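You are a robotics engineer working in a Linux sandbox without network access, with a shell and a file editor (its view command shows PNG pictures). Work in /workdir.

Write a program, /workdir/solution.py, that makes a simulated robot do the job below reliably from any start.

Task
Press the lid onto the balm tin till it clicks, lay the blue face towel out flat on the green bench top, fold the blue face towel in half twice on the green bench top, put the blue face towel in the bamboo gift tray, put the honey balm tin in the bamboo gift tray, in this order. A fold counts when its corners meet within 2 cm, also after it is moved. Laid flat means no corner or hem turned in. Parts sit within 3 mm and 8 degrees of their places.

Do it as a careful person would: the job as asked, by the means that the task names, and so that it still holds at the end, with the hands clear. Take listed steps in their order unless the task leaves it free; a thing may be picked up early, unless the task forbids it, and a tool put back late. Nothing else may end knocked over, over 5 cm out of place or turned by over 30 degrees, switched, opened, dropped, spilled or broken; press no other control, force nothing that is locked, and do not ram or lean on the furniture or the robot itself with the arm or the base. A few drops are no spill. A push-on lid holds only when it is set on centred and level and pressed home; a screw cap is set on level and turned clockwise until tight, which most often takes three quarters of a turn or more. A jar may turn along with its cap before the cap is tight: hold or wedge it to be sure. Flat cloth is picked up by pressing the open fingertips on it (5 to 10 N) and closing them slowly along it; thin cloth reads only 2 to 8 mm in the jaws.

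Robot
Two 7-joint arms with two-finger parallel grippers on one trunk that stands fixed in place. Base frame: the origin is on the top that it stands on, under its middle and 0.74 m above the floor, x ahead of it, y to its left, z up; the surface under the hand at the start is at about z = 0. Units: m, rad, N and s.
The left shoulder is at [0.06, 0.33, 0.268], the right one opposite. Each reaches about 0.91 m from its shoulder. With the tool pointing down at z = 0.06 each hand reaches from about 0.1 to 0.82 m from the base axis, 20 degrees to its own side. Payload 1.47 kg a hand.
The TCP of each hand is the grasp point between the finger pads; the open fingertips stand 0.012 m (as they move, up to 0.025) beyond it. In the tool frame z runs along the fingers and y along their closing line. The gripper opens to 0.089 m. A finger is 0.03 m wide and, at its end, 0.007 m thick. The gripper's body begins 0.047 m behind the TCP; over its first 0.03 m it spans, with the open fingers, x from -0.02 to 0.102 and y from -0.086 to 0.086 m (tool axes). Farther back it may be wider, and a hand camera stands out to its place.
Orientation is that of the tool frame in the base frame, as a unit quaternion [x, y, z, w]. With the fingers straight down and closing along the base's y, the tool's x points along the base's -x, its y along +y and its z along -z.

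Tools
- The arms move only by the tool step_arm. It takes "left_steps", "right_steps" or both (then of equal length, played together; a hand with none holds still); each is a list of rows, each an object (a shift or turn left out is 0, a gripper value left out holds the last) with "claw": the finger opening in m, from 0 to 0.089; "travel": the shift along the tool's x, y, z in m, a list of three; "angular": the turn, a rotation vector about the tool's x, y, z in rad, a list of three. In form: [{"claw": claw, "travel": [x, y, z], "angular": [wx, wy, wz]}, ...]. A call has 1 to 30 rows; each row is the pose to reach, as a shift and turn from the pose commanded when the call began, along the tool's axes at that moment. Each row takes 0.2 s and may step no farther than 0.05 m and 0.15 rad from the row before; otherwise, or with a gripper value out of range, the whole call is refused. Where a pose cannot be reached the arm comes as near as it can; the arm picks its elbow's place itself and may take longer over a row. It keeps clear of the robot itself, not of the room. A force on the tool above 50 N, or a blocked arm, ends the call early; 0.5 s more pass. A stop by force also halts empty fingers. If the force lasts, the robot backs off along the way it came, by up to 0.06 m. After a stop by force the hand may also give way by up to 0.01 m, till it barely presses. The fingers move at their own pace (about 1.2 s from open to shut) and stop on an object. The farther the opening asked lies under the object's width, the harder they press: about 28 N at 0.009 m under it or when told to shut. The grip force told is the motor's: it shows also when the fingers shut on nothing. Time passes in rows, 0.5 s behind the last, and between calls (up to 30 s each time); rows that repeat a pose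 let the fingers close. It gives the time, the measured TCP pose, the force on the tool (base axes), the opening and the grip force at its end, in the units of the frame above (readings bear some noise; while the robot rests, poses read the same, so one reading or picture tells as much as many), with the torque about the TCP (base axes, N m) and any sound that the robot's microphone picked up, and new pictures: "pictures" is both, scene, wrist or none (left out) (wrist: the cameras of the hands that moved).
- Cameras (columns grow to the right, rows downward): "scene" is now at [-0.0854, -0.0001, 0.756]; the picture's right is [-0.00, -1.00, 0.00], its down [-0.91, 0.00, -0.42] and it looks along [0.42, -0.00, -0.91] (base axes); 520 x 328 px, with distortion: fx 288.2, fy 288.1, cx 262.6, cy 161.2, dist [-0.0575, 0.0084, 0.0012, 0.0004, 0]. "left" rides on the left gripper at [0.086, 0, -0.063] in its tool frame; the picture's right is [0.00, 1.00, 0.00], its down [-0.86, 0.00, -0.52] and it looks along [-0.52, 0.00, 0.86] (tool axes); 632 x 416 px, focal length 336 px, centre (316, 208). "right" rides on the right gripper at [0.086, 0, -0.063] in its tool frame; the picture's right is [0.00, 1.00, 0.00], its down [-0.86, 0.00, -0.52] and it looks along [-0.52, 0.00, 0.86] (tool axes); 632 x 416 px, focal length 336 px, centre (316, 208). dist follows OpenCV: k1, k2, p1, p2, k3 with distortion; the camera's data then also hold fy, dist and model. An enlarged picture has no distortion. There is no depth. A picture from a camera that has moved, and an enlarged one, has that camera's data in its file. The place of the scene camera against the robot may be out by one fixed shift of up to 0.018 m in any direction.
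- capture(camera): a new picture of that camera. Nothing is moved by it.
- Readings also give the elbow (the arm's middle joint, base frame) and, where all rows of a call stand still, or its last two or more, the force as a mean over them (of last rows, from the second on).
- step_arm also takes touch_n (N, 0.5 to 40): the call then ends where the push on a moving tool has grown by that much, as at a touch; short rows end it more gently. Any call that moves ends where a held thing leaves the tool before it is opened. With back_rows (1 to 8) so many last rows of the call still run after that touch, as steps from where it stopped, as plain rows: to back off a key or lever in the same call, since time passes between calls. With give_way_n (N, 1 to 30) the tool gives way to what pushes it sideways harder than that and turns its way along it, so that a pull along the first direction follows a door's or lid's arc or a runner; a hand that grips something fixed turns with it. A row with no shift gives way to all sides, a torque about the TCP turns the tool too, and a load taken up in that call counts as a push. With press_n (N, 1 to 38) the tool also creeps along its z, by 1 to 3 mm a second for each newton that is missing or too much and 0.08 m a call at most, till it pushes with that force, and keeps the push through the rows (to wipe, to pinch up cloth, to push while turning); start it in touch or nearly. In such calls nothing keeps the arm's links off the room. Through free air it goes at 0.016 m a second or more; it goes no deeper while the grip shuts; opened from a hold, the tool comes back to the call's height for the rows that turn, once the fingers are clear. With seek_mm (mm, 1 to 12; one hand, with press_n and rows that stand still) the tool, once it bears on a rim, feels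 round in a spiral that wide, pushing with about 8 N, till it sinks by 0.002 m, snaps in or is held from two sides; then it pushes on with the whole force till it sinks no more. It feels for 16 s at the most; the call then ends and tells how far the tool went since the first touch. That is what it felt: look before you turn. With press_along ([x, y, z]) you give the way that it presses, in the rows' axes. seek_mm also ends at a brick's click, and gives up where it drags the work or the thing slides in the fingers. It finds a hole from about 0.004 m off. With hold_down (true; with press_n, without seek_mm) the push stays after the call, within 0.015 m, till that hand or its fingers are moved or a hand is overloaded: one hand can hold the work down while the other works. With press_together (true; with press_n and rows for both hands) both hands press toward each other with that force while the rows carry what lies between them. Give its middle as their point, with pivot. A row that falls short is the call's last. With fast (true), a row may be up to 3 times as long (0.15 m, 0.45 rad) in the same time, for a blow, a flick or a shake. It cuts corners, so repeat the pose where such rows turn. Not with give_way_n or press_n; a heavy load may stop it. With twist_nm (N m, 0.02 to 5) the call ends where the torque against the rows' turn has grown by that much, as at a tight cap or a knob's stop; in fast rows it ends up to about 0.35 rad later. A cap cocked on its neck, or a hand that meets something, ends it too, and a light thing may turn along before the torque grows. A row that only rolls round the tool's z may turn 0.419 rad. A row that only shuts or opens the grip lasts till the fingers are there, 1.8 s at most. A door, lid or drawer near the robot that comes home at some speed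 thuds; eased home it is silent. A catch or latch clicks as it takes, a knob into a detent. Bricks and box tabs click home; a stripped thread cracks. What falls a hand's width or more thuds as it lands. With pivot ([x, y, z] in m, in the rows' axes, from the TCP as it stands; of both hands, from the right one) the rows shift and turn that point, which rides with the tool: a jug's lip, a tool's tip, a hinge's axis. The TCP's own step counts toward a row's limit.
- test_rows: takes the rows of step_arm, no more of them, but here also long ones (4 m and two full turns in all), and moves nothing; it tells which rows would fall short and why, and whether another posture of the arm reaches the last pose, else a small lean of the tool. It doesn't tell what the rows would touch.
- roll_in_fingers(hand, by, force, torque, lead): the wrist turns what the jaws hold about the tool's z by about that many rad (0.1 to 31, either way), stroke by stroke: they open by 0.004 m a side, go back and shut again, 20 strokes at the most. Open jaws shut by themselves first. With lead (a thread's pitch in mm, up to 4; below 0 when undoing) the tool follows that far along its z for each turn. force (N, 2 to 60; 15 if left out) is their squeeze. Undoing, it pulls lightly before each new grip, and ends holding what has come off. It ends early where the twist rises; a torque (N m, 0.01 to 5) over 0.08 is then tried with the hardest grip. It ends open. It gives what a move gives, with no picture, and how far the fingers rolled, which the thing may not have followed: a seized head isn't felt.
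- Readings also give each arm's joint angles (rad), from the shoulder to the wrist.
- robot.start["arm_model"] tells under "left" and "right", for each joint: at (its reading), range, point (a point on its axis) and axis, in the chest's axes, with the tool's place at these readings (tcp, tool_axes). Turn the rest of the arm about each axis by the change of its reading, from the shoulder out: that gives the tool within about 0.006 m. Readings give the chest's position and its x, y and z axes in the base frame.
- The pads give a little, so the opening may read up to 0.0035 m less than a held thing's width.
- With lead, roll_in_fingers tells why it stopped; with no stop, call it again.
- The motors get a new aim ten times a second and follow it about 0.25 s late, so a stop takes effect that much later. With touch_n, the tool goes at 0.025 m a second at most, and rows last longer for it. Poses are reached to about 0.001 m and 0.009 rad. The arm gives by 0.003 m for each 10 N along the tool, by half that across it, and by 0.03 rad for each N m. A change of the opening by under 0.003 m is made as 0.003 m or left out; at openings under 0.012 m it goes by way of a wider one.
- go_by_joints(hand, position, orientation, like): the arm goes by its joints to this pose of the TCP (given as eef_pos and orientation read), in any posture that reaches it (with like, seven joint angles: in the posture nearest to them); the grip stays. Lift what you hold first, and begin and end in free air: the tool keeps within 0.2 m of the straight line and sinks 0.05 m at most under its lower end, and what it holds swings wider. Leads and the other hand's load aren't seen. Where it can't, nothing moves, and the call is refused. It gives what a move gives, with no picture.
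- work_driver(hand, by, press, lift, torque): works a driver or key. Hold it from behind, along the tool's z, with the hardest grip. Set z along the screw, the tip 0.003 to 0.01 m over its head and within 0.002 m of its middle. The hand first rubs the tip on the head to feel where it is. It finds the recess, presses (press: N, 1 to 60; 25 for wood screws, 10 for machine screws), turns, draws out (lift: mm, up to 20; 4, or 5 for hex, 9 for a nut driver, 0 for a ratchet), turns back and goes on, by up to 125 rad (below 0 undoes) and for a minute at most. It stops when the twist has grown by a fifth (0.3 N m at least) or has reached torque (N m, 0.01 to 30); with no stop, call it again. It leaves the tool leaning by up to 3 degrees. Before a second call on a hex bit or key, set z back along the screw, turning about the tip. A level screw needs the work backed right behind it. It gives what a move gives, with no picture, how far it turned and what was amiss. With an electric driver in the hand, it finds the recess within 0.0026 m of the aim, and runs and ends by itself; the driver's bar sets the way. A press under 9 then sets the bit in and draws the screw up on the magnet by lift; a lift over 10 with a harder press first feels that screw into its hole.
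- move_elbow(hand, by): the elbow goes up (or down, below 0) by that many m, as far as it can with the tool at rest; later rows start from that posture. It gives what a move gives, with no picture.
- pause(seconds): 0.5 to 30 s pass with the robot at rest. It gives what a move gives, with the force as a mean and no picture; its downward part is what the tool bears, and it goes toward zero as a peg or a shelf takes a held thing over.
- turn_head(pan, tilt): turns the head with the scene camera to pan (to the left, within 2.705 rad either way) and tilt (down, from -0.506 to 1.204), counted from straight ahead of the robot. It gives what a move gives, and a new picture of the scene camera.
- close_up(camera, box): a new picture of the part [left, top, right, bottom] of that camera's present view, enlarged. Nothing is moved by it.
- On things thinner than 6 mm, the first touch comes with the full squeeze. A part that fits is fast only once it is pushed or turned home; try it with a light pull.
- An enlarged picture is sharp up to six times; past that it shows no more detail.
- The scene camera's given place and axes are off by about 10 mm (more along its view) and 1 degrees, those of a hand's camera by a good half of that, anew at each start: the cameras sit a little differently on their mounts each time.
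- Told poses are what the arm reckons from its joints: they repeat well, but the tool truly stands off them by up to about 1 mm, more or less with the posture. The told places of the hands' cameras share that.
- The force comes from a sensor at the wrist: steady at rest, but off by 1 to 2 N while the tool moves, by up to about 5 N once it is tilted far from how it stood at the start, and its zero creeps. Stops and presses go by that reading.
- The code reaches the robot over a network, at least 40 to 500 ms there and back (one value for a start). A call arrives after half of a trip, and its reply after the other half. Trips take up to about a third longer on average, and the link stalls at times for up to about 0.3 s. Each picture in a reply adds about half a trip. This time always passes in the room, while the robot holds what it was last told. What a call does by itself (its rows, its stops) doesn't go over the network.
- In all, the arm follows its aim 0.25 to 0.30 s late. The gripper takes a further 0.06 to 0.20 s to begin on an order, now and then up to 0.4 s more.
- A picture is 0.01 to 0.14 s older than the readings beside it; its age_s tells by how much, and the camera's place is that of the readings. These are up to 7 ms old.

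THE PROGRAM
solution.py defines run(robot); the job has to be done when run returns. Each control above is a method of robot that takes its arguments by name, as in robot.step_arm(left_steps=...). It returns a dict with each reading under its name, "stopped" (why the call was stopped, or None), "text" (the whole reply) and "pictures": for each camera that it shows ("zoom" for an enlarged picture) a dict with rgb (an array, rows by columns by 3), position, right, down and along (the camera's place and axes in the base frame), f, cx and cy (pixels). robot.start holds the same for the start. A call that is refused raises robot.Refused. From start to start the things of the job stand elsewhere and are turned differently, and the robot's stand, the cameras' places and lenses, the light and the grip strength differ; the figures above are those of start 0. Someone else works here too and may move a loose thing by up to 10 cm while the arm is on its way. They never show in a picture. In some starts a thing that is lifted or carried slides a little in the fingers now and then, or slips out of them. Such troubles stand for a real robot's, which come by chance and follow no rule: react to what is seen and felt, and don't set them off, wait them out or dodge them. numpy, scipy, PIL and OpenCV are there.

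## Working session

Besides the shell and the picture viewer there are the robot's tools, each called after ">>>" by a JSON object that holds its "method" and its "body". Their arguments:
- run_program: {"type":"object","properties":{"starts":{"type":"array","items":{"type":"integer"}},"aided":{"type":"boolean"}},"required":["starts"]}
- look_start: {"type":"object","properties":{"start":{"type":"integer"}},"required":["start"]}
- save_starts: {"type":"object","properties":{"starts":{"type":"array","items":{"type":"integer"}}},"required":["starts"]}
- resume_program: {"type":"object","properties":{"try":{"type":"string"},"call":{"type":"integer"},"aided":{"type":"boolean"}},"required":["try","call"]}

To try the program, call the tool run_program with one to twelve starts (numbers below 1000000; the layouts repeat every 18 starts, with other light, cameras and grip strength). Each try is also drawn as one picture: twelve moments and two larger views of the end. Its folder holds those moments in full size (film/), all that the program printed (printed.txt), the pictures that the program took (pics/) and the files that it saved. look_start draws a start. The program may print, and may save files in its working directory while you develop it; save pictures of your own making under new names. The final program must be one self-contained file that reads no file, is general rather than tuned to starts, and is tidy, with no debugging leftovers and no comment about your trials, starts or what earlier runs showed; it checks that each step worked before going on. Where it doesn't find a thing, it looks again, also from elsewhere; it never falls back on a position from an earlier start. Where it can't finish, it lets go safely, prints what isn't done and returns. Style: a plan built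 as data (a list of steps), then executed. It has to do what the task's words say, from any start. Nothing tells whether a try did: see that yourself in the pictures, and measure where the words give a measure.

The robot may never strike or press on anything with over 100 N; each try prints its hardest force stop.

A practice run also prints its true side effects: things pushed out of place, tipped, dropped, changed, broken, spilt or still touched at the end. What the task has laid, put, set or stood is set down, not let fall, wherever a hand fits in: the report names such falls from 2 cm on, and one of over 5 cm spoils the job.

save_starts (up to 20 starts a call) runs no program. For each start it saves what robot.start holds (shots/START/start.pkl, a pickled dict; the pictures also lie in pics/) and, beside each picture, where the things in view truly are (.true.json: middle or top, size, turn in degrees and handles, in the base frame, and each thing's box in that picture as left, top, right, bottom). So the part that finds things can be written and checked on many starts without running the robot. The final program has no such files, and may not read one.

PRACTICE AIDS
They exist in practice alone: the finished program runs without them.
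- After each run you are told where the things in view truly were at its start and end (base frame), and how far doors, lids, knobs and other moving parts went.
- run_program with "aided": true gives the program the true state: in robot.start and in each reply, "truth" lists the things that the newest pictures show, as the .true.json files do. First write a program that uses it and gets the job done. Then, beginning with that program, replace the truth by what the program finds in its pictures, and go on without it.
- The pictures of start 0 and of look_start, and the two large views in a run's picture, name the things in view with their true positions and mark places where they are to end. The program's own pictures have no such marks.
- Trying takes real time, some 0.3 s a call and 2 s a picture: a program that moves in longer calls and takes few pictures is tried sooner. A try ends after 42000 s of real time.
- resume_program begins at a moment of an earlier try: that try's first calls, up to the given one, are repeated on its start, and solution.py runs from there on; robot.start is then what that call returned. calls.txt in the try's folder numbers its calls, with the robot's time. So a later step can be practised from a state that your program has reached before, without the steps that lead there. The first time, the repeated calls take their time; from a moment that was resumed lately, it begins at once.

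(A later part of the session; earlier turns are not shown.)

```bash
cd /workdir && ls && wc -l src/*.py
```

```text
__pycache__
dev
pics
runs
shots
solution.py
src
src_039
src_041
src_043
src_046
src_061
src_065
src_066
src_067
src_068
src_077
start0
v
  372 src/a_core.py
  196 src/b_sight.py
  103 src/c_cloth.py
  119 src/d_work.py
  246 src/e_tin.py
  409 src/f_towel.py
   66 src/z_plan.py
 1511 total
```

```bash
cd /workdir && cat src/a_core.py src/b_sight.py
```

```text
"""Close the balm tin, flatten and fold the face towel, and pack both into the gift tray."""
from collections import Counter, namedtuple
from contextlib import suppress
from itertools import combinations, repeat

import cv2
import numpy as np
from scipy.ndimage import gaussian_filter1d, minimum_filter1d
from scipy.optimize import least_squares
from scipy.spatial.transform import Rotation

SIDE = {"left": 1.0, "right": -1.0}
BASE = {"left": np.array([0.06, 0.33]), "right": np.array([0.06, -0.33])}
OPEN = 0.089            # widest opening of a gripper
TIP = 0.0245            # nearly shut fingertips beyond the TCP
WRIST = 0.271           # wrist behind those fingertips
SHOULDER_Z = 0.268
HEAD_POST = (0.0, 0.0)


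class Trouble(Exception):
    """A step did not go as it should."""


# ---------------------------------------------------------------- geometry

def unit(v):
    return np.asarray(v, float) / np.linalg.norm(v)


def way(a):
    return np.array([np.cos(a), np.sin(a)])


def angle(v):
    return float(np.arctan2(v[1], v[0]))


def wrap(a):
    return (a + np.pi) % (2 * np.pi) - np.pi


def across(v):
    return np.array([-v[1], v[0]])


def gap(a, b):
    return float(np.linalg.norm(np.subtract(a[:2], b[:2])))


def beyond(value, limit):
    return np.maximum(0, value - limit)


def pose(xy, z, heading, lean=(0.0, 0.0)):
    """A hand's pose: the place of the shut fingertips, the direction of the camera's side,
    and the horizontal direction that the fingers point to, times their angle from the plumb."""
    return np.array([xy[0], xy[1], z, heading, lean[0], lean[1]], float)


def axes(p):
    c, s = way(p[3])
    return Rotation.from_rotvec([p[5], -p[4], 0]).as_matrix() @ np.array([[c, s, 0], [s, -c, 0], [0, 0, -1.0]])


def tcp(p):
    return p[:3] - TIP * axes(p)[:, 2]


def raised(p, z):
    return np.r_[p[:2], z, p[3:]]


def backed(p, by):
    return np.r_[p[:3] - by * axes(p)[:, 2], p[3:]]


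def shortening(width):
    """How far the fingertips draw back as the jaws open."""
    return TIP + 0.030 - np.sqrt(0.055 ** 2 - (width / 2 - 0.009) ** 2)


def azimuth(hand, xy):
    return angle(np.asarray(xy)[:2] - BASE[hand])


def nearest_heading(hand, xy, heading, prefer=None):
    """The same closing line, turned by half turns into the wrist's range."""
    outward = azimuth(hand, xy)
    options = [a for a in heading + np.pi * np.arange(-3, 4) if abs(a - outward) <= 2.55]
    return min(options, key=lambda a: abs(a - (outward if prefer is None else prefer)))


def overreach(hand, p):
    """How far the wrist would be too near to its shoulder or too far from it."""
    wrist = backed(p, WRIST)
    out, up = gap(wrist, BASE[hand]), wrist[2] - SHOULDER_Z
    return max(0.0, np.interp(up, [0.04, 0.19], [0.225, 0.13]) - out, np.hypot(out - 0.076, up) - 0.62)


def hull(p, width=OPEN):
    """The camera, the knuckles and the wrist of a hand as balls: their places and radii."""
    span = max(0.035, 0.022 + width / 2)
    balls = np.array([[0.086, 0.02, -0.09, 0.025], [0.086, -0.02, -0.09, 0.025], [0, span, -0.09, 0.02], [0, -span, -0.09, 0.02],
                      [0, 0, -0.17, 0.045], [0, 0, -0.225, 0.045], [0, 0, -0.28, 0.045]])
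    return p[:3] + balls[:, :3] @ axes(p).T, balls[:, 3]


def room_between(p, q):
    (places, radii), (others, _) = hull(p), hull(q)
    return (np.linalg.norm(places[:, None] - others, axis=-1) - radii[:, None] - radii).min()


def room_to_post(p):
    places, radii = hull(p)
    return (np.linalg.norm(places[:, :2] - HEAD_POST, axis=1) - radii).min()


def in_reach(hand, p, along=None, hindrance=overreach):
    """The pose with the least added lean, radial or along a given line, that the arm reaches."""
    along = way(azimuth(hand, p)) if along is None else along
    options = [p + np.r_[0, 0, 0, 0, along * a] for a in np.arange(-0.6, 0.61, 0.025)]
    return min(options, key=lambda option: 50 * hindrance(hand, option) + np.linalg.norm(option - p))


# ---------------------------------------------------------------- arms

Surroundings = namedtuple("Surroundings", "walls wrist_now wrist_later")     # the wrist is the other arm's


class Arm:
    """One arm's kinematics, to foresee where its elbow goes."""

    def __init__(self, start, hand):
        model, chest = start["arm_model"][hand], np.array(start["chest position"])
        self.hand = hand
        self.at, self.range = np.array(model["at"]), np.array(model["range"])
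        self.points, self.tcp = np.array(model["point"]) + chest, np.array(model["tcp"]) + chest
        self.axes = np.array([unit(a) for a in model["axis"]])
        self.tool = np.array(model["tool_axes"]).T
        self.skews = [np.cross(np.eye(3), a) for a in self.axes]

    def chain(self, q):
        turn, shift, points, lines = np.eye(3), np.zeros(3), np.empty((7, 3)), np.empty((7, 3))
        for i, (k, point, a) in enumerate(zip(self.skews, self.points, q - self.at)):
            points[i], lines[i] = turn @ point + shift, turn @ self.axes[i]
            turn = turn @ (np.eye(3) + np.sin(a) * k + (1 - np.cos(a)) * k @ k)
            shift = points[i] - turn @ point
        return turn @ self.tcp + shift, turn @ self.tool, points, lines

    def jacobian(self, q):
        place, tool, points, lines = self.chain(q)
        return place, tool, np.vstack([np.cross(lines, place - points).T, lines.T])

    def follow(self, q, p):
        """The joint angles after the least motion to a pose close by, and the error left."""
        goal, frame = tcp(p), axes(p)
        for _ in range(4):
            place, tool, jacobian = self.jacobian(q)
            error = np.r_[goal - place, cv2.Rodrigues(frame @ tool.T)[0].ravel()]
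            if np.abs(error).max() < 5e-4:
                break
            step = jacobian.T @ np.linalg.solve(jacobian @ jacobian.T + 1e-4 * np.eye(6), error)
            q = np.clip(q + step * min(1, 0.4 / np.abs(step).max()), *self.range.T)
        return q, np.abs(error).max()

    def swings(self, q, p, around):
        """The ways to swing the elbow while the hand stays at its pose, each a list of postures."""
        floor, idle = min(self.strain(q, around)[0] - 0.002, 0.02), np.linalg.svd(self.jacobian(q)[2])[2][-1]
        for motion in (idle, -idle):
            postures = [q]
            while len(postures) < 12:
                ahead, error = self.follow(postures[-1] + 0.4 * motion, p)
                apart, before = (np.linalg.norm(self.chain(posture)[2][3] - around.wrist_now) for posture in (ahead, q))
                if (error > 0.002 or self.play(ahead).min() < 0.01 or self.strain(ahead, around)[0] < floor
                        or apart < min(0.23, before)):
                    break
                idle_there = np.linalg.svd(self.jacobian(ahead)[2])[2][-1]
                postures, motion = postures + [ahead], idle_there * np.sign(idle_there @ motion)
                yield postures[1:]

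    def play(self, q):
        return np.minimum(q - self.range[:, 0], self.range[:, 1] - q)

    def strain(self, q, around):
        """How far the elbow and the forearm stay from the walls, and how awkward the posture is all in all."""
        _, _, points, lines = self.chain(q)
        elbow, wrist, out = points[3], points[4], SIDE[self.hand] * lines[3]
        balls = np.array([elbow + 0.085 * out, elbow - 0.02 * out, wrist + 0.2 * SIDE[self.hand] * lines[4] + 0.07 * out,
                          wrist + 0.03 * lines[5], wrist - 0.03 * lines[5]])
        room = min(around.walls[0] - balls[:, 0].max(), balls[:, 1].min() - around.walls[1]) - 0.05
        swung = abs((elbow[:2] - BASE[self.hand]) @ across(way(azimuth(self.hand, wrist))))
        singular = beyond(1, np.hypot(q[1], np.cos(q[2])) / 0.55)
        return room, (4 * beyond(1, room / 0.05) ** 2 + 0.3 * beyond(1, room / 0.12) + 3 * beyond(swung, 0.16) + 3 * singular ** 2
                      + 12 * beyond(0.14, gap(elbow, HEAD_POST)) + 12 * beyond(0.27, np.linalg.norm(elbow - around.wrist_later))
                      + 2 * (beyond(1, self.play(q) / [0.7, 0.3, 0.7, 0.04, 0.3, 0.3, 0.3]) ** 2).sum())

    def foresee(self, q, rows, around):
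        """The arm's room and strain, now and at each row."""
        states = [self.strain(q, around)]
        for p in rows:
            q, error = self.follow(q, p)
            states.append(np.add(self.strain(q, around), [0, 3 * (error > 0.004)]))
        return np.transpose(states)


def rows_along(starts, paths, step):
    """Even rows through the hands' waypoints, as many for one hand as for the other."""
    rows, last = {hand: [] for hand in paths}, dict(starts)
    for goals in zip(*paths.values()):
        moves = {hand: goal - last[hand] for hand, goal in zip(paths, goals)}
        count = max(1, *(int(np.ceil(max((np.linalg.norm(m[:3]) + TIP * np.linalg.norm(m[4:])) / step,
                                         np.linalg.norm(m[3:]) / 0.135))) for m in moves.values()))
        for hand, move in moves.items():
            rows[hand] += [last[hand] + move * (i + 1) / count for i in range(count)]
            last[hand] = last[hand] + move
    return rows


class Rig:
    """The robot, moved by poses in the base frame."""

    def __init__(self, robot):
        self.robot, self.state = robot, robot.start
        self.arms = {hand: Arm(robot.start, hand) for hand in SIDE}
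        self.walls = np.array([0.58, -0.48])    # x ahead and y to the right: taken as near until they are seen
        self.walls_seen, self.clicked = False, False
        self.aims = {hand: self.pose(hand) for hand in SIDE}

    def call(self, name, **arguments):
        try:
            reply = getattr(self.robot, name)(**arguments)
        except self.robot.Refused as refusal:
            raise Trouble(f"{name} was refused: {refusal}") from refusal
        if "left_eef_pos" in reply:
            self.state = reply
        self.clicked |= any(sound in str(reply.get("heard")) for sound in ("snap", "click"))
        return reply

    def width(self, hand):
        return self.state[hand + "_width"]

    def holds(self, hand):
        return 0.0015 < self.width(hand) < 0.06 and self.state[hand + "_gripper_force"] > 1

    def joints(self, hand):
        return np.array(self.state[hand + "_joint angles"])

    def frame(self, hand):
        return np.array(self.state[hand + "_eef_pos"]), Rotation.from_quat(self.state[hand + "_orientation"]).as_matrix()

    def pose(self, hand):
        place, tool = self.frame(hand)
        slant = np.hypot(*tool[:2, 2])
        lean = tool[:2, 2] / max(slant, 1e-9) * np.arctan2(slant, -tool[2, 2])
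        heading = angle(Rotation.from_rotvec([-lean[1], lean[0], 0]).apply(tool[:, 0]))
        q = self.joints(hand)
        wound = -SIDE[hand] * (q[0] + q[2] - q[6])
        tip = place + TIP * tool[:, 2]
        return pose(tip, tip[2], wound + wrap(heading - wound), lean)

    def crowding(self, p, width):
        """How far the hand would come too near to a wall."""
        places, radii = hull(p, width)
        return beyond(((places[:, :2] - self.walls) * [1, -1] + radii[:, None]).max(), -0.012)

    def around(self, hand):
        other, = SIDE.keys() - {hand}
        return Surroundings(self.walls, backed(self.pose(other), WRIST)[:3], backed(self.aims[other], WRIST)[:3])

    def ease_posture(self, hand, rows):
        """Swings the elbow beforehand, in short stages, if the rows would take it near a wall or a limit."""
        arm, here, q = self.arms[hand], self.pose(hand), self.joints(hand)

        def cost(swing):
            strains = arm.foresee(([q] + swing)[-1], rows, self.around(hand))[1]
            return (strains * 0.96 ** np.arange(len(strains))).max() + 0.02 * len(swing) + 0.1 * bool(swing)

        if cost([]) > 0.3 and here[2] > 0.011:
            with suppress(Trouble):
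                for like in min([[], *arm.swings(q, here, self.around(hand))], key=cost):
                    self.call("go_by_joints", hand=hand, position=tcp(here).tolist(), like=like.tolist(),
                              orientation=Rotation.from_matrix(axes(here)).as_quat().tolist())

    def safe_rows(self, hand, rows):
        """How many of the rows to go before the elbow is seen to again."""
        rooms, strains = self.arms[hand].foresee(self.joints(hand), rows, self.around(hand))
        tight = np.r_[strains[1:] > max(0.4, strains[0] + 0.15), True].argmax()
        close = np.r_[(rooms[1:] < min(0.015, rooms[0] - 0.002)) & self.walls_seen, True].argmax()
        return min(close, len(rows) if tight == len(rows) else max(2, tight - 1))

    def check_way(self, rows, claws):
        """Refuses rows that lead a hand too near to a wall or to the other hand."""
        for hand, poses in rows.items():
            width = self.width(hand) if claws[hand] is None else claws[hand]
            allowed = max(0.01, self.crowding(self.pose(hand), width) + 0.002)
            if self.walls_seen and any(self.crowding(p, width) > allowed for p in poses):
                raise Trouble(f"the {hand} hand would come too near to a wall")
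        least = min(0.015, room_between(*map(self.pose, SIDE)) - 0.002)
        if any(room_between(*pair) < least for pair in zip(*(rows.get(hand, repeat(self.pose(hand))) for hand in SIDE))):
            raise Trouble("the hands would come too near to each other")

    def step(self, rows, claws, **options):
        """Plays rows of poses in one call; tells whether a touch ended it."""
        steps = {}
        for hand, poses in rows.items():
            place, tool = self.frame(hand)
            steps[hand + "_steps"] = [dict({} if claw is None else {"claw": float(claw)},
                                           travel=(tool.T @ (tcp(p) - place)).tolist(),
                                           angular=Rotation.from_matrix(tool.T @ axes(p)).as_rotvec().tolist())
                                      for p, claw in zip(poses, np.broadcast_to(claws[hand], len(poses)))]
        stopped = self.call("step_arm", **steps, **options)["stopped"]
        if stopped and "as much as was asked" not in stopped:
            raise Trouble(stopped)
        if not stopped and any(np.linalg.norm(self.pose(hand)[:3] - poses[-1][:3]) > 0.02 for hand, poses in rows.items()):
            raise Trouble("a hand fell short")
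        return bool(stopped)

    def move(self, paths, step=0.045, claw=None, rest=0, ahead=None, **options):
        """Leads the hands through their waypoints; `ahead` holds those that are to follow later.
        Tells whether a touch ended the move."""
        claws = claw if isinstance(claw, dict) else dict.fromkeys(paths, claw)
        paths = {hand: np.atleast_2d(path) for hand, path in paths.items()}
        rows = rows_along({hand: self.pose(hand) for hand in paths}, paths, step)
        self.check_way(rows, claws)
        later = {}
        for hand, poses in rows.items():
            later[hand] = rows_along({hand: poses[-1]}, {hand: (ahead or {}).get(hand, [])}, 0.045)[hand]
            poses += poses[-1:] * rest
            self.aims[hand] = poses[-1]
        while any(rows.values()):
            for hand in SIDE:
                self.ease_posture(hand, rows.get(hand, []) + later.get(hand, []))
            while not (count := min(self.safe_rows(hand, poses[:30]) for hand, poses in rows.items())):
                if all(np.abs(poses[0] - self.pose(hand)).max() < 0.012 for hand, poses in rows.items()):
                    raise Trouble("an arm would come too near to a wall")
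                rows = {hand: [(self.pose(hand) + poses[0]) / 2] + poses for hand, poses in rows.items()}
            if self.step({hand: poses[:count] for hand, poses in rows.items()}, claws, **options):
                return True
            rows = {hand: poses[count:] for hand, poses in rows.items()}
        return False

    def arc(self, hand, goal, height):
        """Waypoints up, round the arm's base and the head's post, and down to a pose."""
        here = self.pose(hand)
        top = max(height, min(here[2], goal[2]))
        first, last = raised(here, max(top, here[2])), raised(goal, max(top, goal[2]))
        points = []
        for t in np.linspace(0, 1, 7):
            p = first + t * (last - first)
            bow = (1 - t) * min(gap(first, BASE[hand]), 0.28) + t * min(gap(last, BASE[hand]), 0.28)
            p[:2] = BASE[hand] + max(gap(p, BASE[hand]), bow, 0.125) * way(azimuth(hand, p))
            p[:2] = HEAD_POST + max(gap(p, HEAD_POST), 0.175) * unit(p[:2] - HEAD_POST)
            points.append(in_reach(hand, p))
        return points + [goal]

    def travel(self, goals, height=0.12, **options):
        """Takes the hands to their poses through free air."""
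        self.move({hand: self.arc(hand, goal, height) for hand, goal in goals.items()}, **options)

    def set_claw(self, hands, *widths, **options):
        return self.call("step_arm", **{hand + "_steps": [{"claw": w} for w in widths] for hand in hands}, **options)

    def set_free(self):
        """Lowers the hands till what they hold bears on something, opens them and lifts them clear."""
        for hand in list(filter(self.holds, SIDE)):
            self.move({hand: in_reach(hand, raised(self.pose(hand), 0.0))}, step=0.005, touch_n=2)
            self.set_claw([hand], self.width(hand) + 0.02)
        for hand in SIDE:
            if self.pose(hand)[2] < 0.1:
                self.move({hand: self.arc(hand, self.pose(hand), 0.12)[0]})
        self.set_claw(SIDE, OPEN)


# ---------------------------------------------------------------- sight

CELL = 0.003                                # the bench is mapped in cells of this size
GRID = np.stack(np.meshgrid(np.arange(-0.12, 0.9, CELL), np.arange(-1.0, 0.85, CELL), indexing="ij"), -1)
FINGERTIPS = np.array([[-0.0492, 0.0225, 0.101], [0.0492, 0.0225, 0.101]])  # open, in a true hand camera's axes
TRAY_RIM, TRAY_FLOOR, TRAY_INSIDE = 0.028, 0.005, np.array([0.2, 0.326])
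YELLOW_RADIUS = {"lid": 0.0215, "tin": 0.0235}      # of the lid's label and of the balm


def cell(xy):
    index = np.round((np.asarray(xy)[..., :2] - GRID[0, 0]) / CELL).astype(int)
    return index[..., 0].clip(0, GRID.shape[0] - 1), index[..., 1].clip(0, GRID.shape[1] - 1)


def opened(mask, size):
    return cv2.morphologyEx(mask.astype(np.uint8), cv2.MORPH_OPEN, np.ones((size, size))) > 0


def grown(mask, size):
    return cv2.dilate(mask.astype(np.uint8), np.ones((size, size))) > 0


def outlines(mask):
    """The outlines of a mask's patches, the largest first."""
    found, nesting = cv2.findContours(mask.astype(np.uint8), cv2.RETR_CCOMP, cv2.CHAIN_APPROX_NONE)
    return sorted((c[:, 0] for i, c in enumerate(found) if nesting[0, i, 3] < 0), key=cv2.contourArea, reverse=True)


def finger_mask(rgb):
    """The black fingers, which enter a hand camera's picture from below."""
    soft = cv2.GaussianBlur(rgb.astype(np.float32), (0, 0), 0.7)
    grey = soft.mean(2)
    dark, light = np.percentile(grey[-40:], 6), np.median(grey[:len(grey) * 3 // 4])
    colour = cv2.GaussianBlur(soft - grey[..., None], (0, 0), 1.0)
    tinge = np.linalg.norm(colour - np.median(colour[-40:][grey[-40:] < dark + 8], axis=0), axis=2)
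    _, labels = cv2.connectedComponents(opened(grey + tinge < dark + 0.4 * (light - dark), 5).astype(np.uint8))
    return np.isin(labels, labels[-1]) & (labels > 0)


def find_fingertips(picture):
    """Where a hand camera sees its open fingertips, from the picture's centre and over the focal length."""
    rows, columns = np.nonzero(opened(finger_mask(picture["rgb"]), 9))
    seen = []
    for half in (columns < picture["cx"], columns >= picture["cx"]):
        if half.sum() < 2000:
            return None
        end = half & (rows < rows[half].min() + 4)
        if np.ptp(columns[end]) > 36:
            return None
        seen.append([columns[end].mean() - picture["cx"], rows[end].mean() - 1.5 - picture["cy"]])
    seen = np.array(seen) / picture["f"]
    (left, right), slant = seen[:, 0], seen[0, 1] - seen[1, 1]
    return seen if abs(slant) < 0.025 and 0.65 < right - left < 1.45 and abs(left + right) < 0.4 else None


def mount_error(fingertips):
    """The likeliest shift and turn of a hand camera on its mount."""
    def misfit(error):
        points = Rotation.from_rotvec(-error[3:]).apply(FINGERTIPS - error[:3])
        return np.r_[(points[:, :2] / points[:, 2:] - fingertips).ravel() / 0.0015,
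                     error / [0.004, 0.004, 0.008, 0.006, 0.006, 0.006]]

    return least_squares(misfit, np.zeros(6)).x


def commonest(colours, guess):
    for _ in range(6):
        near = colours[np.linalg.norm(colours - guess, axis=1) < 0.07]
        guess = near.mean(0) if len(near) > 200 else guess
    return guess


class View:
    """A hand camera's picture with its corrected place, and its colours as against the bench's."""

    def __init__(self, picture, mount, tint):
        told = np.array([picture["right"], picture["down"], picture["along"]]).T
        self.place = picture["position"] + told @ mount[:3]
        self.axes = told @ Rotation.from_rotvec(mount[3:]).as_matrix()
        self.focal, self.centre = picture["f"], np.array([picture["cx"], picture["cy"]])
        logs = np.log(cv2.GaussianBlur(picture["rgb"].astype(np.float32), (0, 0), 1.0) + 6)
        self.light, chroma = logs.mean(2), logs[..., [0, 2]] - logs[..., 1:2]
        self.known = ~grown(finger_mask(picture["rgb"]), 7)
        if tint is None:
            near = np.stack([self.from_above(chroma[..., i]) for i in (0, 1)], -1)[
                self.from_above(self.known) & (GRID[..., 0] < 0.55) & (np.abs(GRID[..., 1]) < 0.45)]
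            tint = commonest(near, np.median(near, axis=0))
        self.tint = tint
        self.red, self.blue = np.moveaxis(chroma - tint, -1, 0).astype(np.float32)
        self.greenish = (np.hypot(self.red, self.blue) < 0.11) & self.known
        self.edges = np.hypot(*np.gradient(cv2.GaussianBlur(logs[..., 0], (0, 0), 1.0)))

    def bare(self):
        """The cells that show bare bench: wide stretches of its colour without an edge."""
        _, labels = cv2.connectedComponents(opened(self.greenish & (self.edges < 0.02), 3).astype(np.uint8), connectivity=4)
        labels = cv2.remap(labels.astype(np.float32), self.pixels(GRID, 0.0).clip(-9, 9999), None, cv2.INTER_NEAREST).astype(int)
        areas = np.bincount(labels.ravel()) * CELL ** 2
        return (labels > 0) & (areas[labels] > 0.017)

    def rays(self, pixels):
        return np.c_[(np.atleast_2d(pixels) - self.centre) / self.focal, np.ones(len(np.atleast_2d(pixels)))] @ self.axes.T

    def ground(self, pixels, z):
        rays = self.rays(pixels)
        return self.place[:2] + rays[:, :2] * (z - self.place[2]) / rays[:, 2:]

    def pixels(self, xy, z):
        seen = (np.concatenate([xy, np.full(xy.shape[:-1] + (1,), z)], -1) - self.place) @ self.axes
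        return (self.centre + self.focal * seen[..., :2] / np.maximum(seen[..., 2:], 1e-3)).astype(np.float32)

    def from_above(self, layer, z=0.0, points=GRID):
        """A layer of the picture sampled at an array of points on a level plane."""
        sample = cv2.remap(layer.astype(np.float32), self.pixels(points, z).clip(-9, 9999), None, cv2.INTER_LINEAR)
        return sample > 0.5 if layer.dtype == bool else sample

    def cut_off(self, outline):
        """Which points of an outline lie at the picture's border or at the fingers."""
        rim = grown(~np.pad(self.known, 1), 7)[1:-1, 1:-1]
        return rim[outline[:, 1], outline[:, 0]]


def find_walls(view):
    """Where the bench ends ahead and to the right."""
    votes = 2.0 * view.from_above(view.greenish) - view.from_above(view.known & (view.blue - view.red < 0.3))
    votes = votes * (GRID[..., 0] > 0.1) * (GRID[..., 1] < 0.0)
    within = np.cumsum(np.cumsum(votes, 0)[:, ::-1], 1)[:, ::-1]
    corner = GRID[np.unravel_index(within.argmax(), within.shape)]
    return corner if corner[0] > 0.45 and corner[1] < -0.4 else None


class Tray:
    """The tray as one view shows it. Its own axes point away from the robot and to the left."""

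    def __init__(self, view, outline):
        middle, size, turn = cv2.minAreaRect(view.ground(outline, TRAY_RIM).astype(np.float32))
        length = way(np.radians(turn) + (size[1] > size[0]) * np.pi / 2)
        self.middle, self.size, self.length = np.array(middle), np.sort(size), length * np.sign(length[1])
        self.axes = np.array([-across(self.length), self.length])
        self.whole = not view.cut_off(outline).any()
        self.right_edge = self.middle[1] - np.abs(self.axes[:, 1]) @ TRAY_INSIDE / 2

    def local(self, xy):
        return (np.asarray(xy)[..., :2] - self.middle) @ self.axes.T

    def at(self, ahead, left):
        return self.middle + np.array([ahead, left]) @ self.axes

    def holds(self, xy, margin):
        return bool((np.abs(self.local(xy)) < TRAY_INSIDE / 2 - margin).all())


def find_tray(view):
    for outline in outlines(opened((view.red - view.blue > 0.3) & (view.blue < -0.12) & view.known, 3))[:1]:
        tray = Tray(view, outline)
        if tray.size[0] > 0.08:
            return tray
    return None


def fit_disc(view, outline, radius):
    """The middle in space of a round face of known radius, its slope and the outline's misfit."""
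    rays = view.rays(outline)

    def misfit(disc):
        normal = np.r_[-disc[3:], 1]
        points = view.place + rays * ((disc[:3] - view.place) @ normal / (rays @ normal))[:, None]
        return np.r_[np.linalg.norm(points - disc[:3], axis=1) - radius, 0.008 * disc[3:]] / 0.0005

    fit = least_squares(misfit, np.r_[view.ground(outline, 0.02).mean(0), 0.02, 0, 0], loss="soft_l1")
    return fit.x[:3], fit.x[3:], 0.0005 * np.sqrt(np.mean(fit.fun ** 2))


def find_discs(view):
    """The yellow faces in view: the lid's label, which bears print, and the balm in the open tin."""
    found = {}
    for level in (-0.04, 0.0, 0.04, 0.08, 0.14, 0.22, 0.32, 0.45):
        for outline in outlines(opened((view.blue < -level) & view.known, 3)):
            extent = np.sort(cv2.minAreaRect(view.ground(outline, 0.02).astype(np.float32))[1])
            if not 0.025 < extent[0] <= extent[1] < 0.07 or len(outline) < 50 or view.cut_off(outline).mean() > 0.1:
                continue
            hull = np.zeros(view.light.shape, np.uint8)
            cv2.fillConvexPoly(hull, cv2.convexHull(outline), 1)
            depth = cv2.distanceTransform(hull, cv2.DIST_L2, 3)
            face = depth > 0.35 * depth.max()
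            strokes = cv2.morphologyEx(np.where(hull, view.light, view.light[face].min()).astype(np.float32),
                                       cv2.MORPH_BLACKHAT, np.ones((int(0.3 * depth.max()) * 2 + 1,) * 2))
            print_depth = np.percentile(strokes[face], 90)
            kind = "lid" if print_depth > 0.06 else "tin"
            rim = outlines(hull)[0]
            place, slope, error = fit_disc(view, rim, YELLOW_RADIUS[kind])
            doubt = abs(level + np.log(0.58 + 0.5 * np.exp(np.median(view.blue[face]))))   # 0: half way to the rim's colour
            if error < 0.001 and -0.005 < place[2] < 0.055 and doubt < found.get(kind, {"doubt": 1})["doubt"]:
                found[kind] = {"place": place, "slope": slope, "doubt": doubt}
    return found
```

```bash
cd /workdir && cat src/c_cloth.py src/d_work.py
```

```text
# ---------------------------------------------------------------- the towel's shape

TOWEL_LENGTH, TOWEL_WIDTH = 0.41, 0.295


def blue_mask(view):
    return opened((view.blue - view.red > 0.24) & (view.red < -0.04) & view.known, 3)


def fit_line(points):
    """A point and the direction of the line that most of the points keep to."""
    line = cv2.fitLine(np.asarray(points, np.float32), cv2.DIST_HUBER, 0.001, 1e-5, 1e-3).ravel().astype(float)
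    return line[2:], line[:2]


def crossing(first, second):
    (a, u), (b, v) = first, second
    return a + u * ((b - a) @ across(v)) / (u @ across(v))


def distances(points, a, b):
    """From each point to the stretch between a and b."""
    share = np.clip((points - a) @ (b - a) / gap(a, b) ** 2, 0, 1)
    return np.linalg.norm(points - a - share[:, None] * (b - a), axis=1)


class Corner:
    """A point of the towel's outline, with the directions of the two edges that leave it."""

    def __init__(self, place, edges):
        self.place, self.edges = place, edges
        self.inward = unit(edges[0] + edges[1])
        self.opening = float(np.arccos(edges[0] @ edges[1]))


class Cloth:
    """The towel's outline on the bench as one view shows it, in points 2 mm apart."""

    def __init__(self, view, outline, z):
        self.view, self.z = view, z
        rough = gaussian_filter1d(view.ground(outline, z), 1.0, axis=0, mode="wrap")
        run = np.r_[0, np.cumsum(np.linalg.norm(np.diff(rough, axis=0), axis=1))]
        marks = np.arange(0, run[-1], 0.002)
        self.points = np.stack([np.interp(marks, run, column) for column in rough.T], 1)
        self.seen = np.interp(marks, run, view.cut_off(outline)) == 0
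        self.whole = bool(self.seen.all())
        moments = cv2.moments(self.points.astype(np.float32) * 1000)
        self.middle = np.array([moments["m10"], moments["m01"]]) / moments["m00"] / 1000
        self.spread = moments["m00"] / 1e6 / (TOWEL_LENGTH * TOWEL_WIDTH)

    def depth(self, xy):
        """How far a point lies inside the outline."""
        return cv2.pointPolygonTest(self.points.astype(np.float32) * 1000, tuple(1000.0 * xy), True) / 1000

    def corners(self, span=15):
        ahead, behind = (np.roll(self.points, shift, 0) - self.points for shift in (-span, span))
        openings = np.abs(wrap(np.arctan2(*ahead.T) - np.arctan2(*behind.T)))
        found = []
        for i in np.nonzero((openings == minimum_filter1d(openings, 2 * span + 1, mode="wrap")) & (openings < 2.3))[0]:
            sides = [(i + sign * np.arange(3, span + 8)) % len(self.points) for sign in (1, -1)]
            sides = [side[self.seen[side]] for side in sides]
            if not self.seen[i] or min(map(len, sides)) < 8 or self.depth(self.points[i] + (ahead[i] + behind[i]) / 3) < 0:
                continue
            lines = [fit_line(self.points[side]) for side in sides]
            edges = [u * np.sign(u @ (a - self.points[i])) for a, u in lines]
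            sharp = crossing(*lines) if abs(edges[0] @ edges[1]) < 0.9 else self.points[i]
            found.append(Corner(sharp if gap(sharp, self.points[i]) < 0.001 * (span - 7) else self.points[i], edges))
        return found

    def quad(self):
        """The corners of the four-sided figure that fits best (near left, far left, far right, near right),
        and how far figure and outline stray from each other."""
        box = cv2.boxPoints(cv2.minAreaRect(self.points.astype(np.float32) * 1000)).astype(float) / 1000
        box = np.array(sorted(box, key=lambda p: -angle(p - box.mean(0))))
        owner = np.argmin([distances(self.points, a, b) for a, b in zip(box, np.roll(box, -1, 0))], axis=0)
        if np.bincount(owner, minlength=4).min() < 10:
            return box, np.inf
        lines = [fit_line(self.points[owner == side]) for side in range(4)]
        quad = np.array([crossing(lines[side - 1], lines[side]) for side in range(4)])
        stray = np.min([distances(self.points, a, b) for a, b in zip(quad, np.roll(quad, -1, 0))], axis=0).max()
        return quad, max(stray, *(-self.depth(corner) for corner in quad))

    def smooth(self, border):
        """Whether no edge shows farther inside than the border, as that of a turned corner or a shifted layer would."""
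        inside = cv2.fillPoly(np.zeros(GRID.shape[:2], np.uint8), [np.stack(cell(self.points)[::-1], 1).astype(np.int32)], 1)
        inner = CELL * cv2.distanceTransform(inside, cv2.DIST_L2, 5) > border
        return (self.view.from_above(self.view.edges, self.z)[inner] > 0.05).sum() < 16

    def edge_along(self, a, b):
        """How plainly an edge shows along the middle of the stretch from a to b."""
        band = np.linspace(a, b, 41)[12:29, None] + np.linspace(-0.03, 0.03, 61)[:, None] * across(unit(b - a))
        return float(np.percentile(self.view.from_above(self.view.edges, 0.01, band).max(1), 25))


def cloth_patches(view, z):
    """What shows of the towel, the largest patch first."""
    return [Cloth(view, outline, z) for outline in outlines(blue_mask(view)) if cv2.contourArea(outline) > 1500]


def find_cloth(view, z=0.005):
    return next(iter(cloth_patches(view, z)), None)


# ---------------------------------------------------------------- the work place

PARKED = {"left": pose((0.36, 0.46), 0.25, 0.4), "right": pose((0.36, -0.30), 0.30, 0.1)}


def looking_down(hand, xy, height, heading=0.0):
    """The pose that holds a hand's camera plumb over a point, with the fingers out of its way."""
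    p = pose(xy, height, heading, 0.35 * way(heading))
    p[:3] -= axes(p) @ [0.086, 0, -0.063 - TIP]
    return in_reach(hand, p)


def away(xy):
    return np.linalg.norm(GRID - np.asarray(xy)[:2], axis=-1)


class Bench:
    """What the hands' cameras have shown of the work place."""

    def __init__(self, rig):
        self.rig = rig
        self.fingertips = {hand: [] for hand in SIDE}
        self.tints = dict.fromkeys(SIDE)
        self.bare = np.zeros(GRID.shape[:2], bool)
        self.discs = {}
        self.view, self.tray = None, None
        for hand, picture in rig.state.get("pictures", {}).items():
            self.calibrate(hand, picture)

    def calibrate(self, hand, picture):
        seen = find_fingertips(picture) if hand in SIDE and self.rig.width(hand) > OPEN - 0.001 else None
        if seen is not None:
            self.fingertips[hand].append(seen)

    def look(self, hand):
        picture = self.rig.call("capture", camera=hand)["pictures"][hand]
        self.calibrate(hand, picture)
        if not self.fingertips[hand]:
            raise Trouble(f"the {hand} camera doesn't show its fingertips")
        self.view = view = View(picture, mount_error(np.median(self.fingertips[hand], axis=0)), self.tints[hand])
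        self.tints[hand] = view.tint
        known = view.from_above(view.known)
        self.bare[known] = view.bare()[known]
        return view

    def look_from(self, hand, p):
        self.rig.travel({hand: p}, claw=OPEN, rest=1)
        return self.look(hand)

    def park(self, *hands):
        goals = {hand: PARKED[hand] for hand in hands or SIDE if gap(self.rig.pose(hand), PARKED[hand]) > 0.02}
        if goals:
            self.rig.travel(goals, claw=OPEN)

    def clear(self):
        return all(self.rig.pose(hand)[2] > 0.15 for hand in SIDE)

    def find_walls(self):
        self.park("left")
        for xy, heading in (((0.33, -0.25), 2.4), ((0.36, -0.28), 2.1), ((0.38, -0.18), 2.6)):
            walls = find_walls(self.look_from("right", pose(xy, 0.31, heading)))
            if walls is not None:
                self.rig.walls, self.rig.walls_seen = walls, True
                return
        raise Trouble("the bench's edges are not in sight")

    def find_tray(self):
        """Looks down on the whole tray; gives that view."""
        self.park("right")
        x = self.rig.walls[0] - 0.24
        places = [(x, 0.3), (x, 0.1), (x, 0.5), (x - 0.1, 0.3)] if self.tray is None else [self.tray.middle, (x, 0.3)]
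        for _ in range(6):
            view = self.look_from("left", looking_down("left", places.pop(0), 0.46))
            tray = find_tray(view)
            if tray and tray.whole:
                self.tray = tray
                return view
            places = ([tray.middle] if tray else []) + places + [(x, 0.2), (x, 0.4)]
        raise Trouble("the tray is not in sight")

    def survey(self):
        self.find_walls()
        self.find_tray()

    def surveyed(self):
        return self.rig.walls_seen and self.tray is not None

    def zone(self):
        """The far left corner of where the towel is spread out: beside the tray, clear of the walls,
        and so that the near right corner is not too close to the right arm's base."""
        x = min(0.58, self.rig.walls[0] - 0.10)
        least = self.rig.walls[1] + TOWEL_LENGTH + 0.12
        options = np.linspace(max(least, self.tray.right_edge - 0.08), least, 30)
        near_right = np.c_[np.full(30, x - TOWEL_WIDTH), options - TOWEL_LENGTH + 0.02] - BASE["right"]
        return np.array([x, options[np.argmin(10 * beyond(0.22, np.linalg.norm(near_right, axis=1)) + np.abs(options - 0.1))]])

    def find_disc(self, kind):
        """Looks round the left arm's base till the lid or the tin shows; gives its rough place."""
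        sweep = [(-0.1, 0.33), (-1.1, 0.27), (0.9, 0.31), (-0.7, 0.48), (0.3, 0.45), (1.8, 0.28), (-0.55, 0.25), (0.4, 0.25)]
        while kind not in self.discs and sweep:
            outward, distance = sweep.pop(0)
            xy = np.minimum(BASE["left"] + distance * way(outward), [self.rig.walls[0] - 0.14, np.inf])
            view = self.look_from("left", pose(xy, 0.2, outward))
            self.discs.update({name: disc["place"] for name, disc in find_discs(view).items()})
        if kind not in self.discs:
            raise Trouble(f"the {kind} is not in sight")
        return self.discs[kind]

    def free_spot(self, clearance, nearest, cost):
        """The bare spot in the left hand's reach where a cost, given on the grid, is least."""
        bare = ~opened(~self.bare, 3)
        room = CELL * cv2.distanceTransform(bare.astype(np.uint8), cv2.DIST_L2, 5)
        fit = ((room > clearance) & (away(BASE["left"]) > nearest) & (away(BASE["left"]) < 0.6) & (away((0, 0)) > 0.2)
               & (GRID[..., 0] < self.rig.walls[0] - 0.17) & (GRID[..., 0] > 0.02) & (GRID[..., 1] > -0.16))
        if not fit.any():
            raise Trouble("no free spot is in sight")
        return GRID[fit][cost[fit].argmin()]
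```

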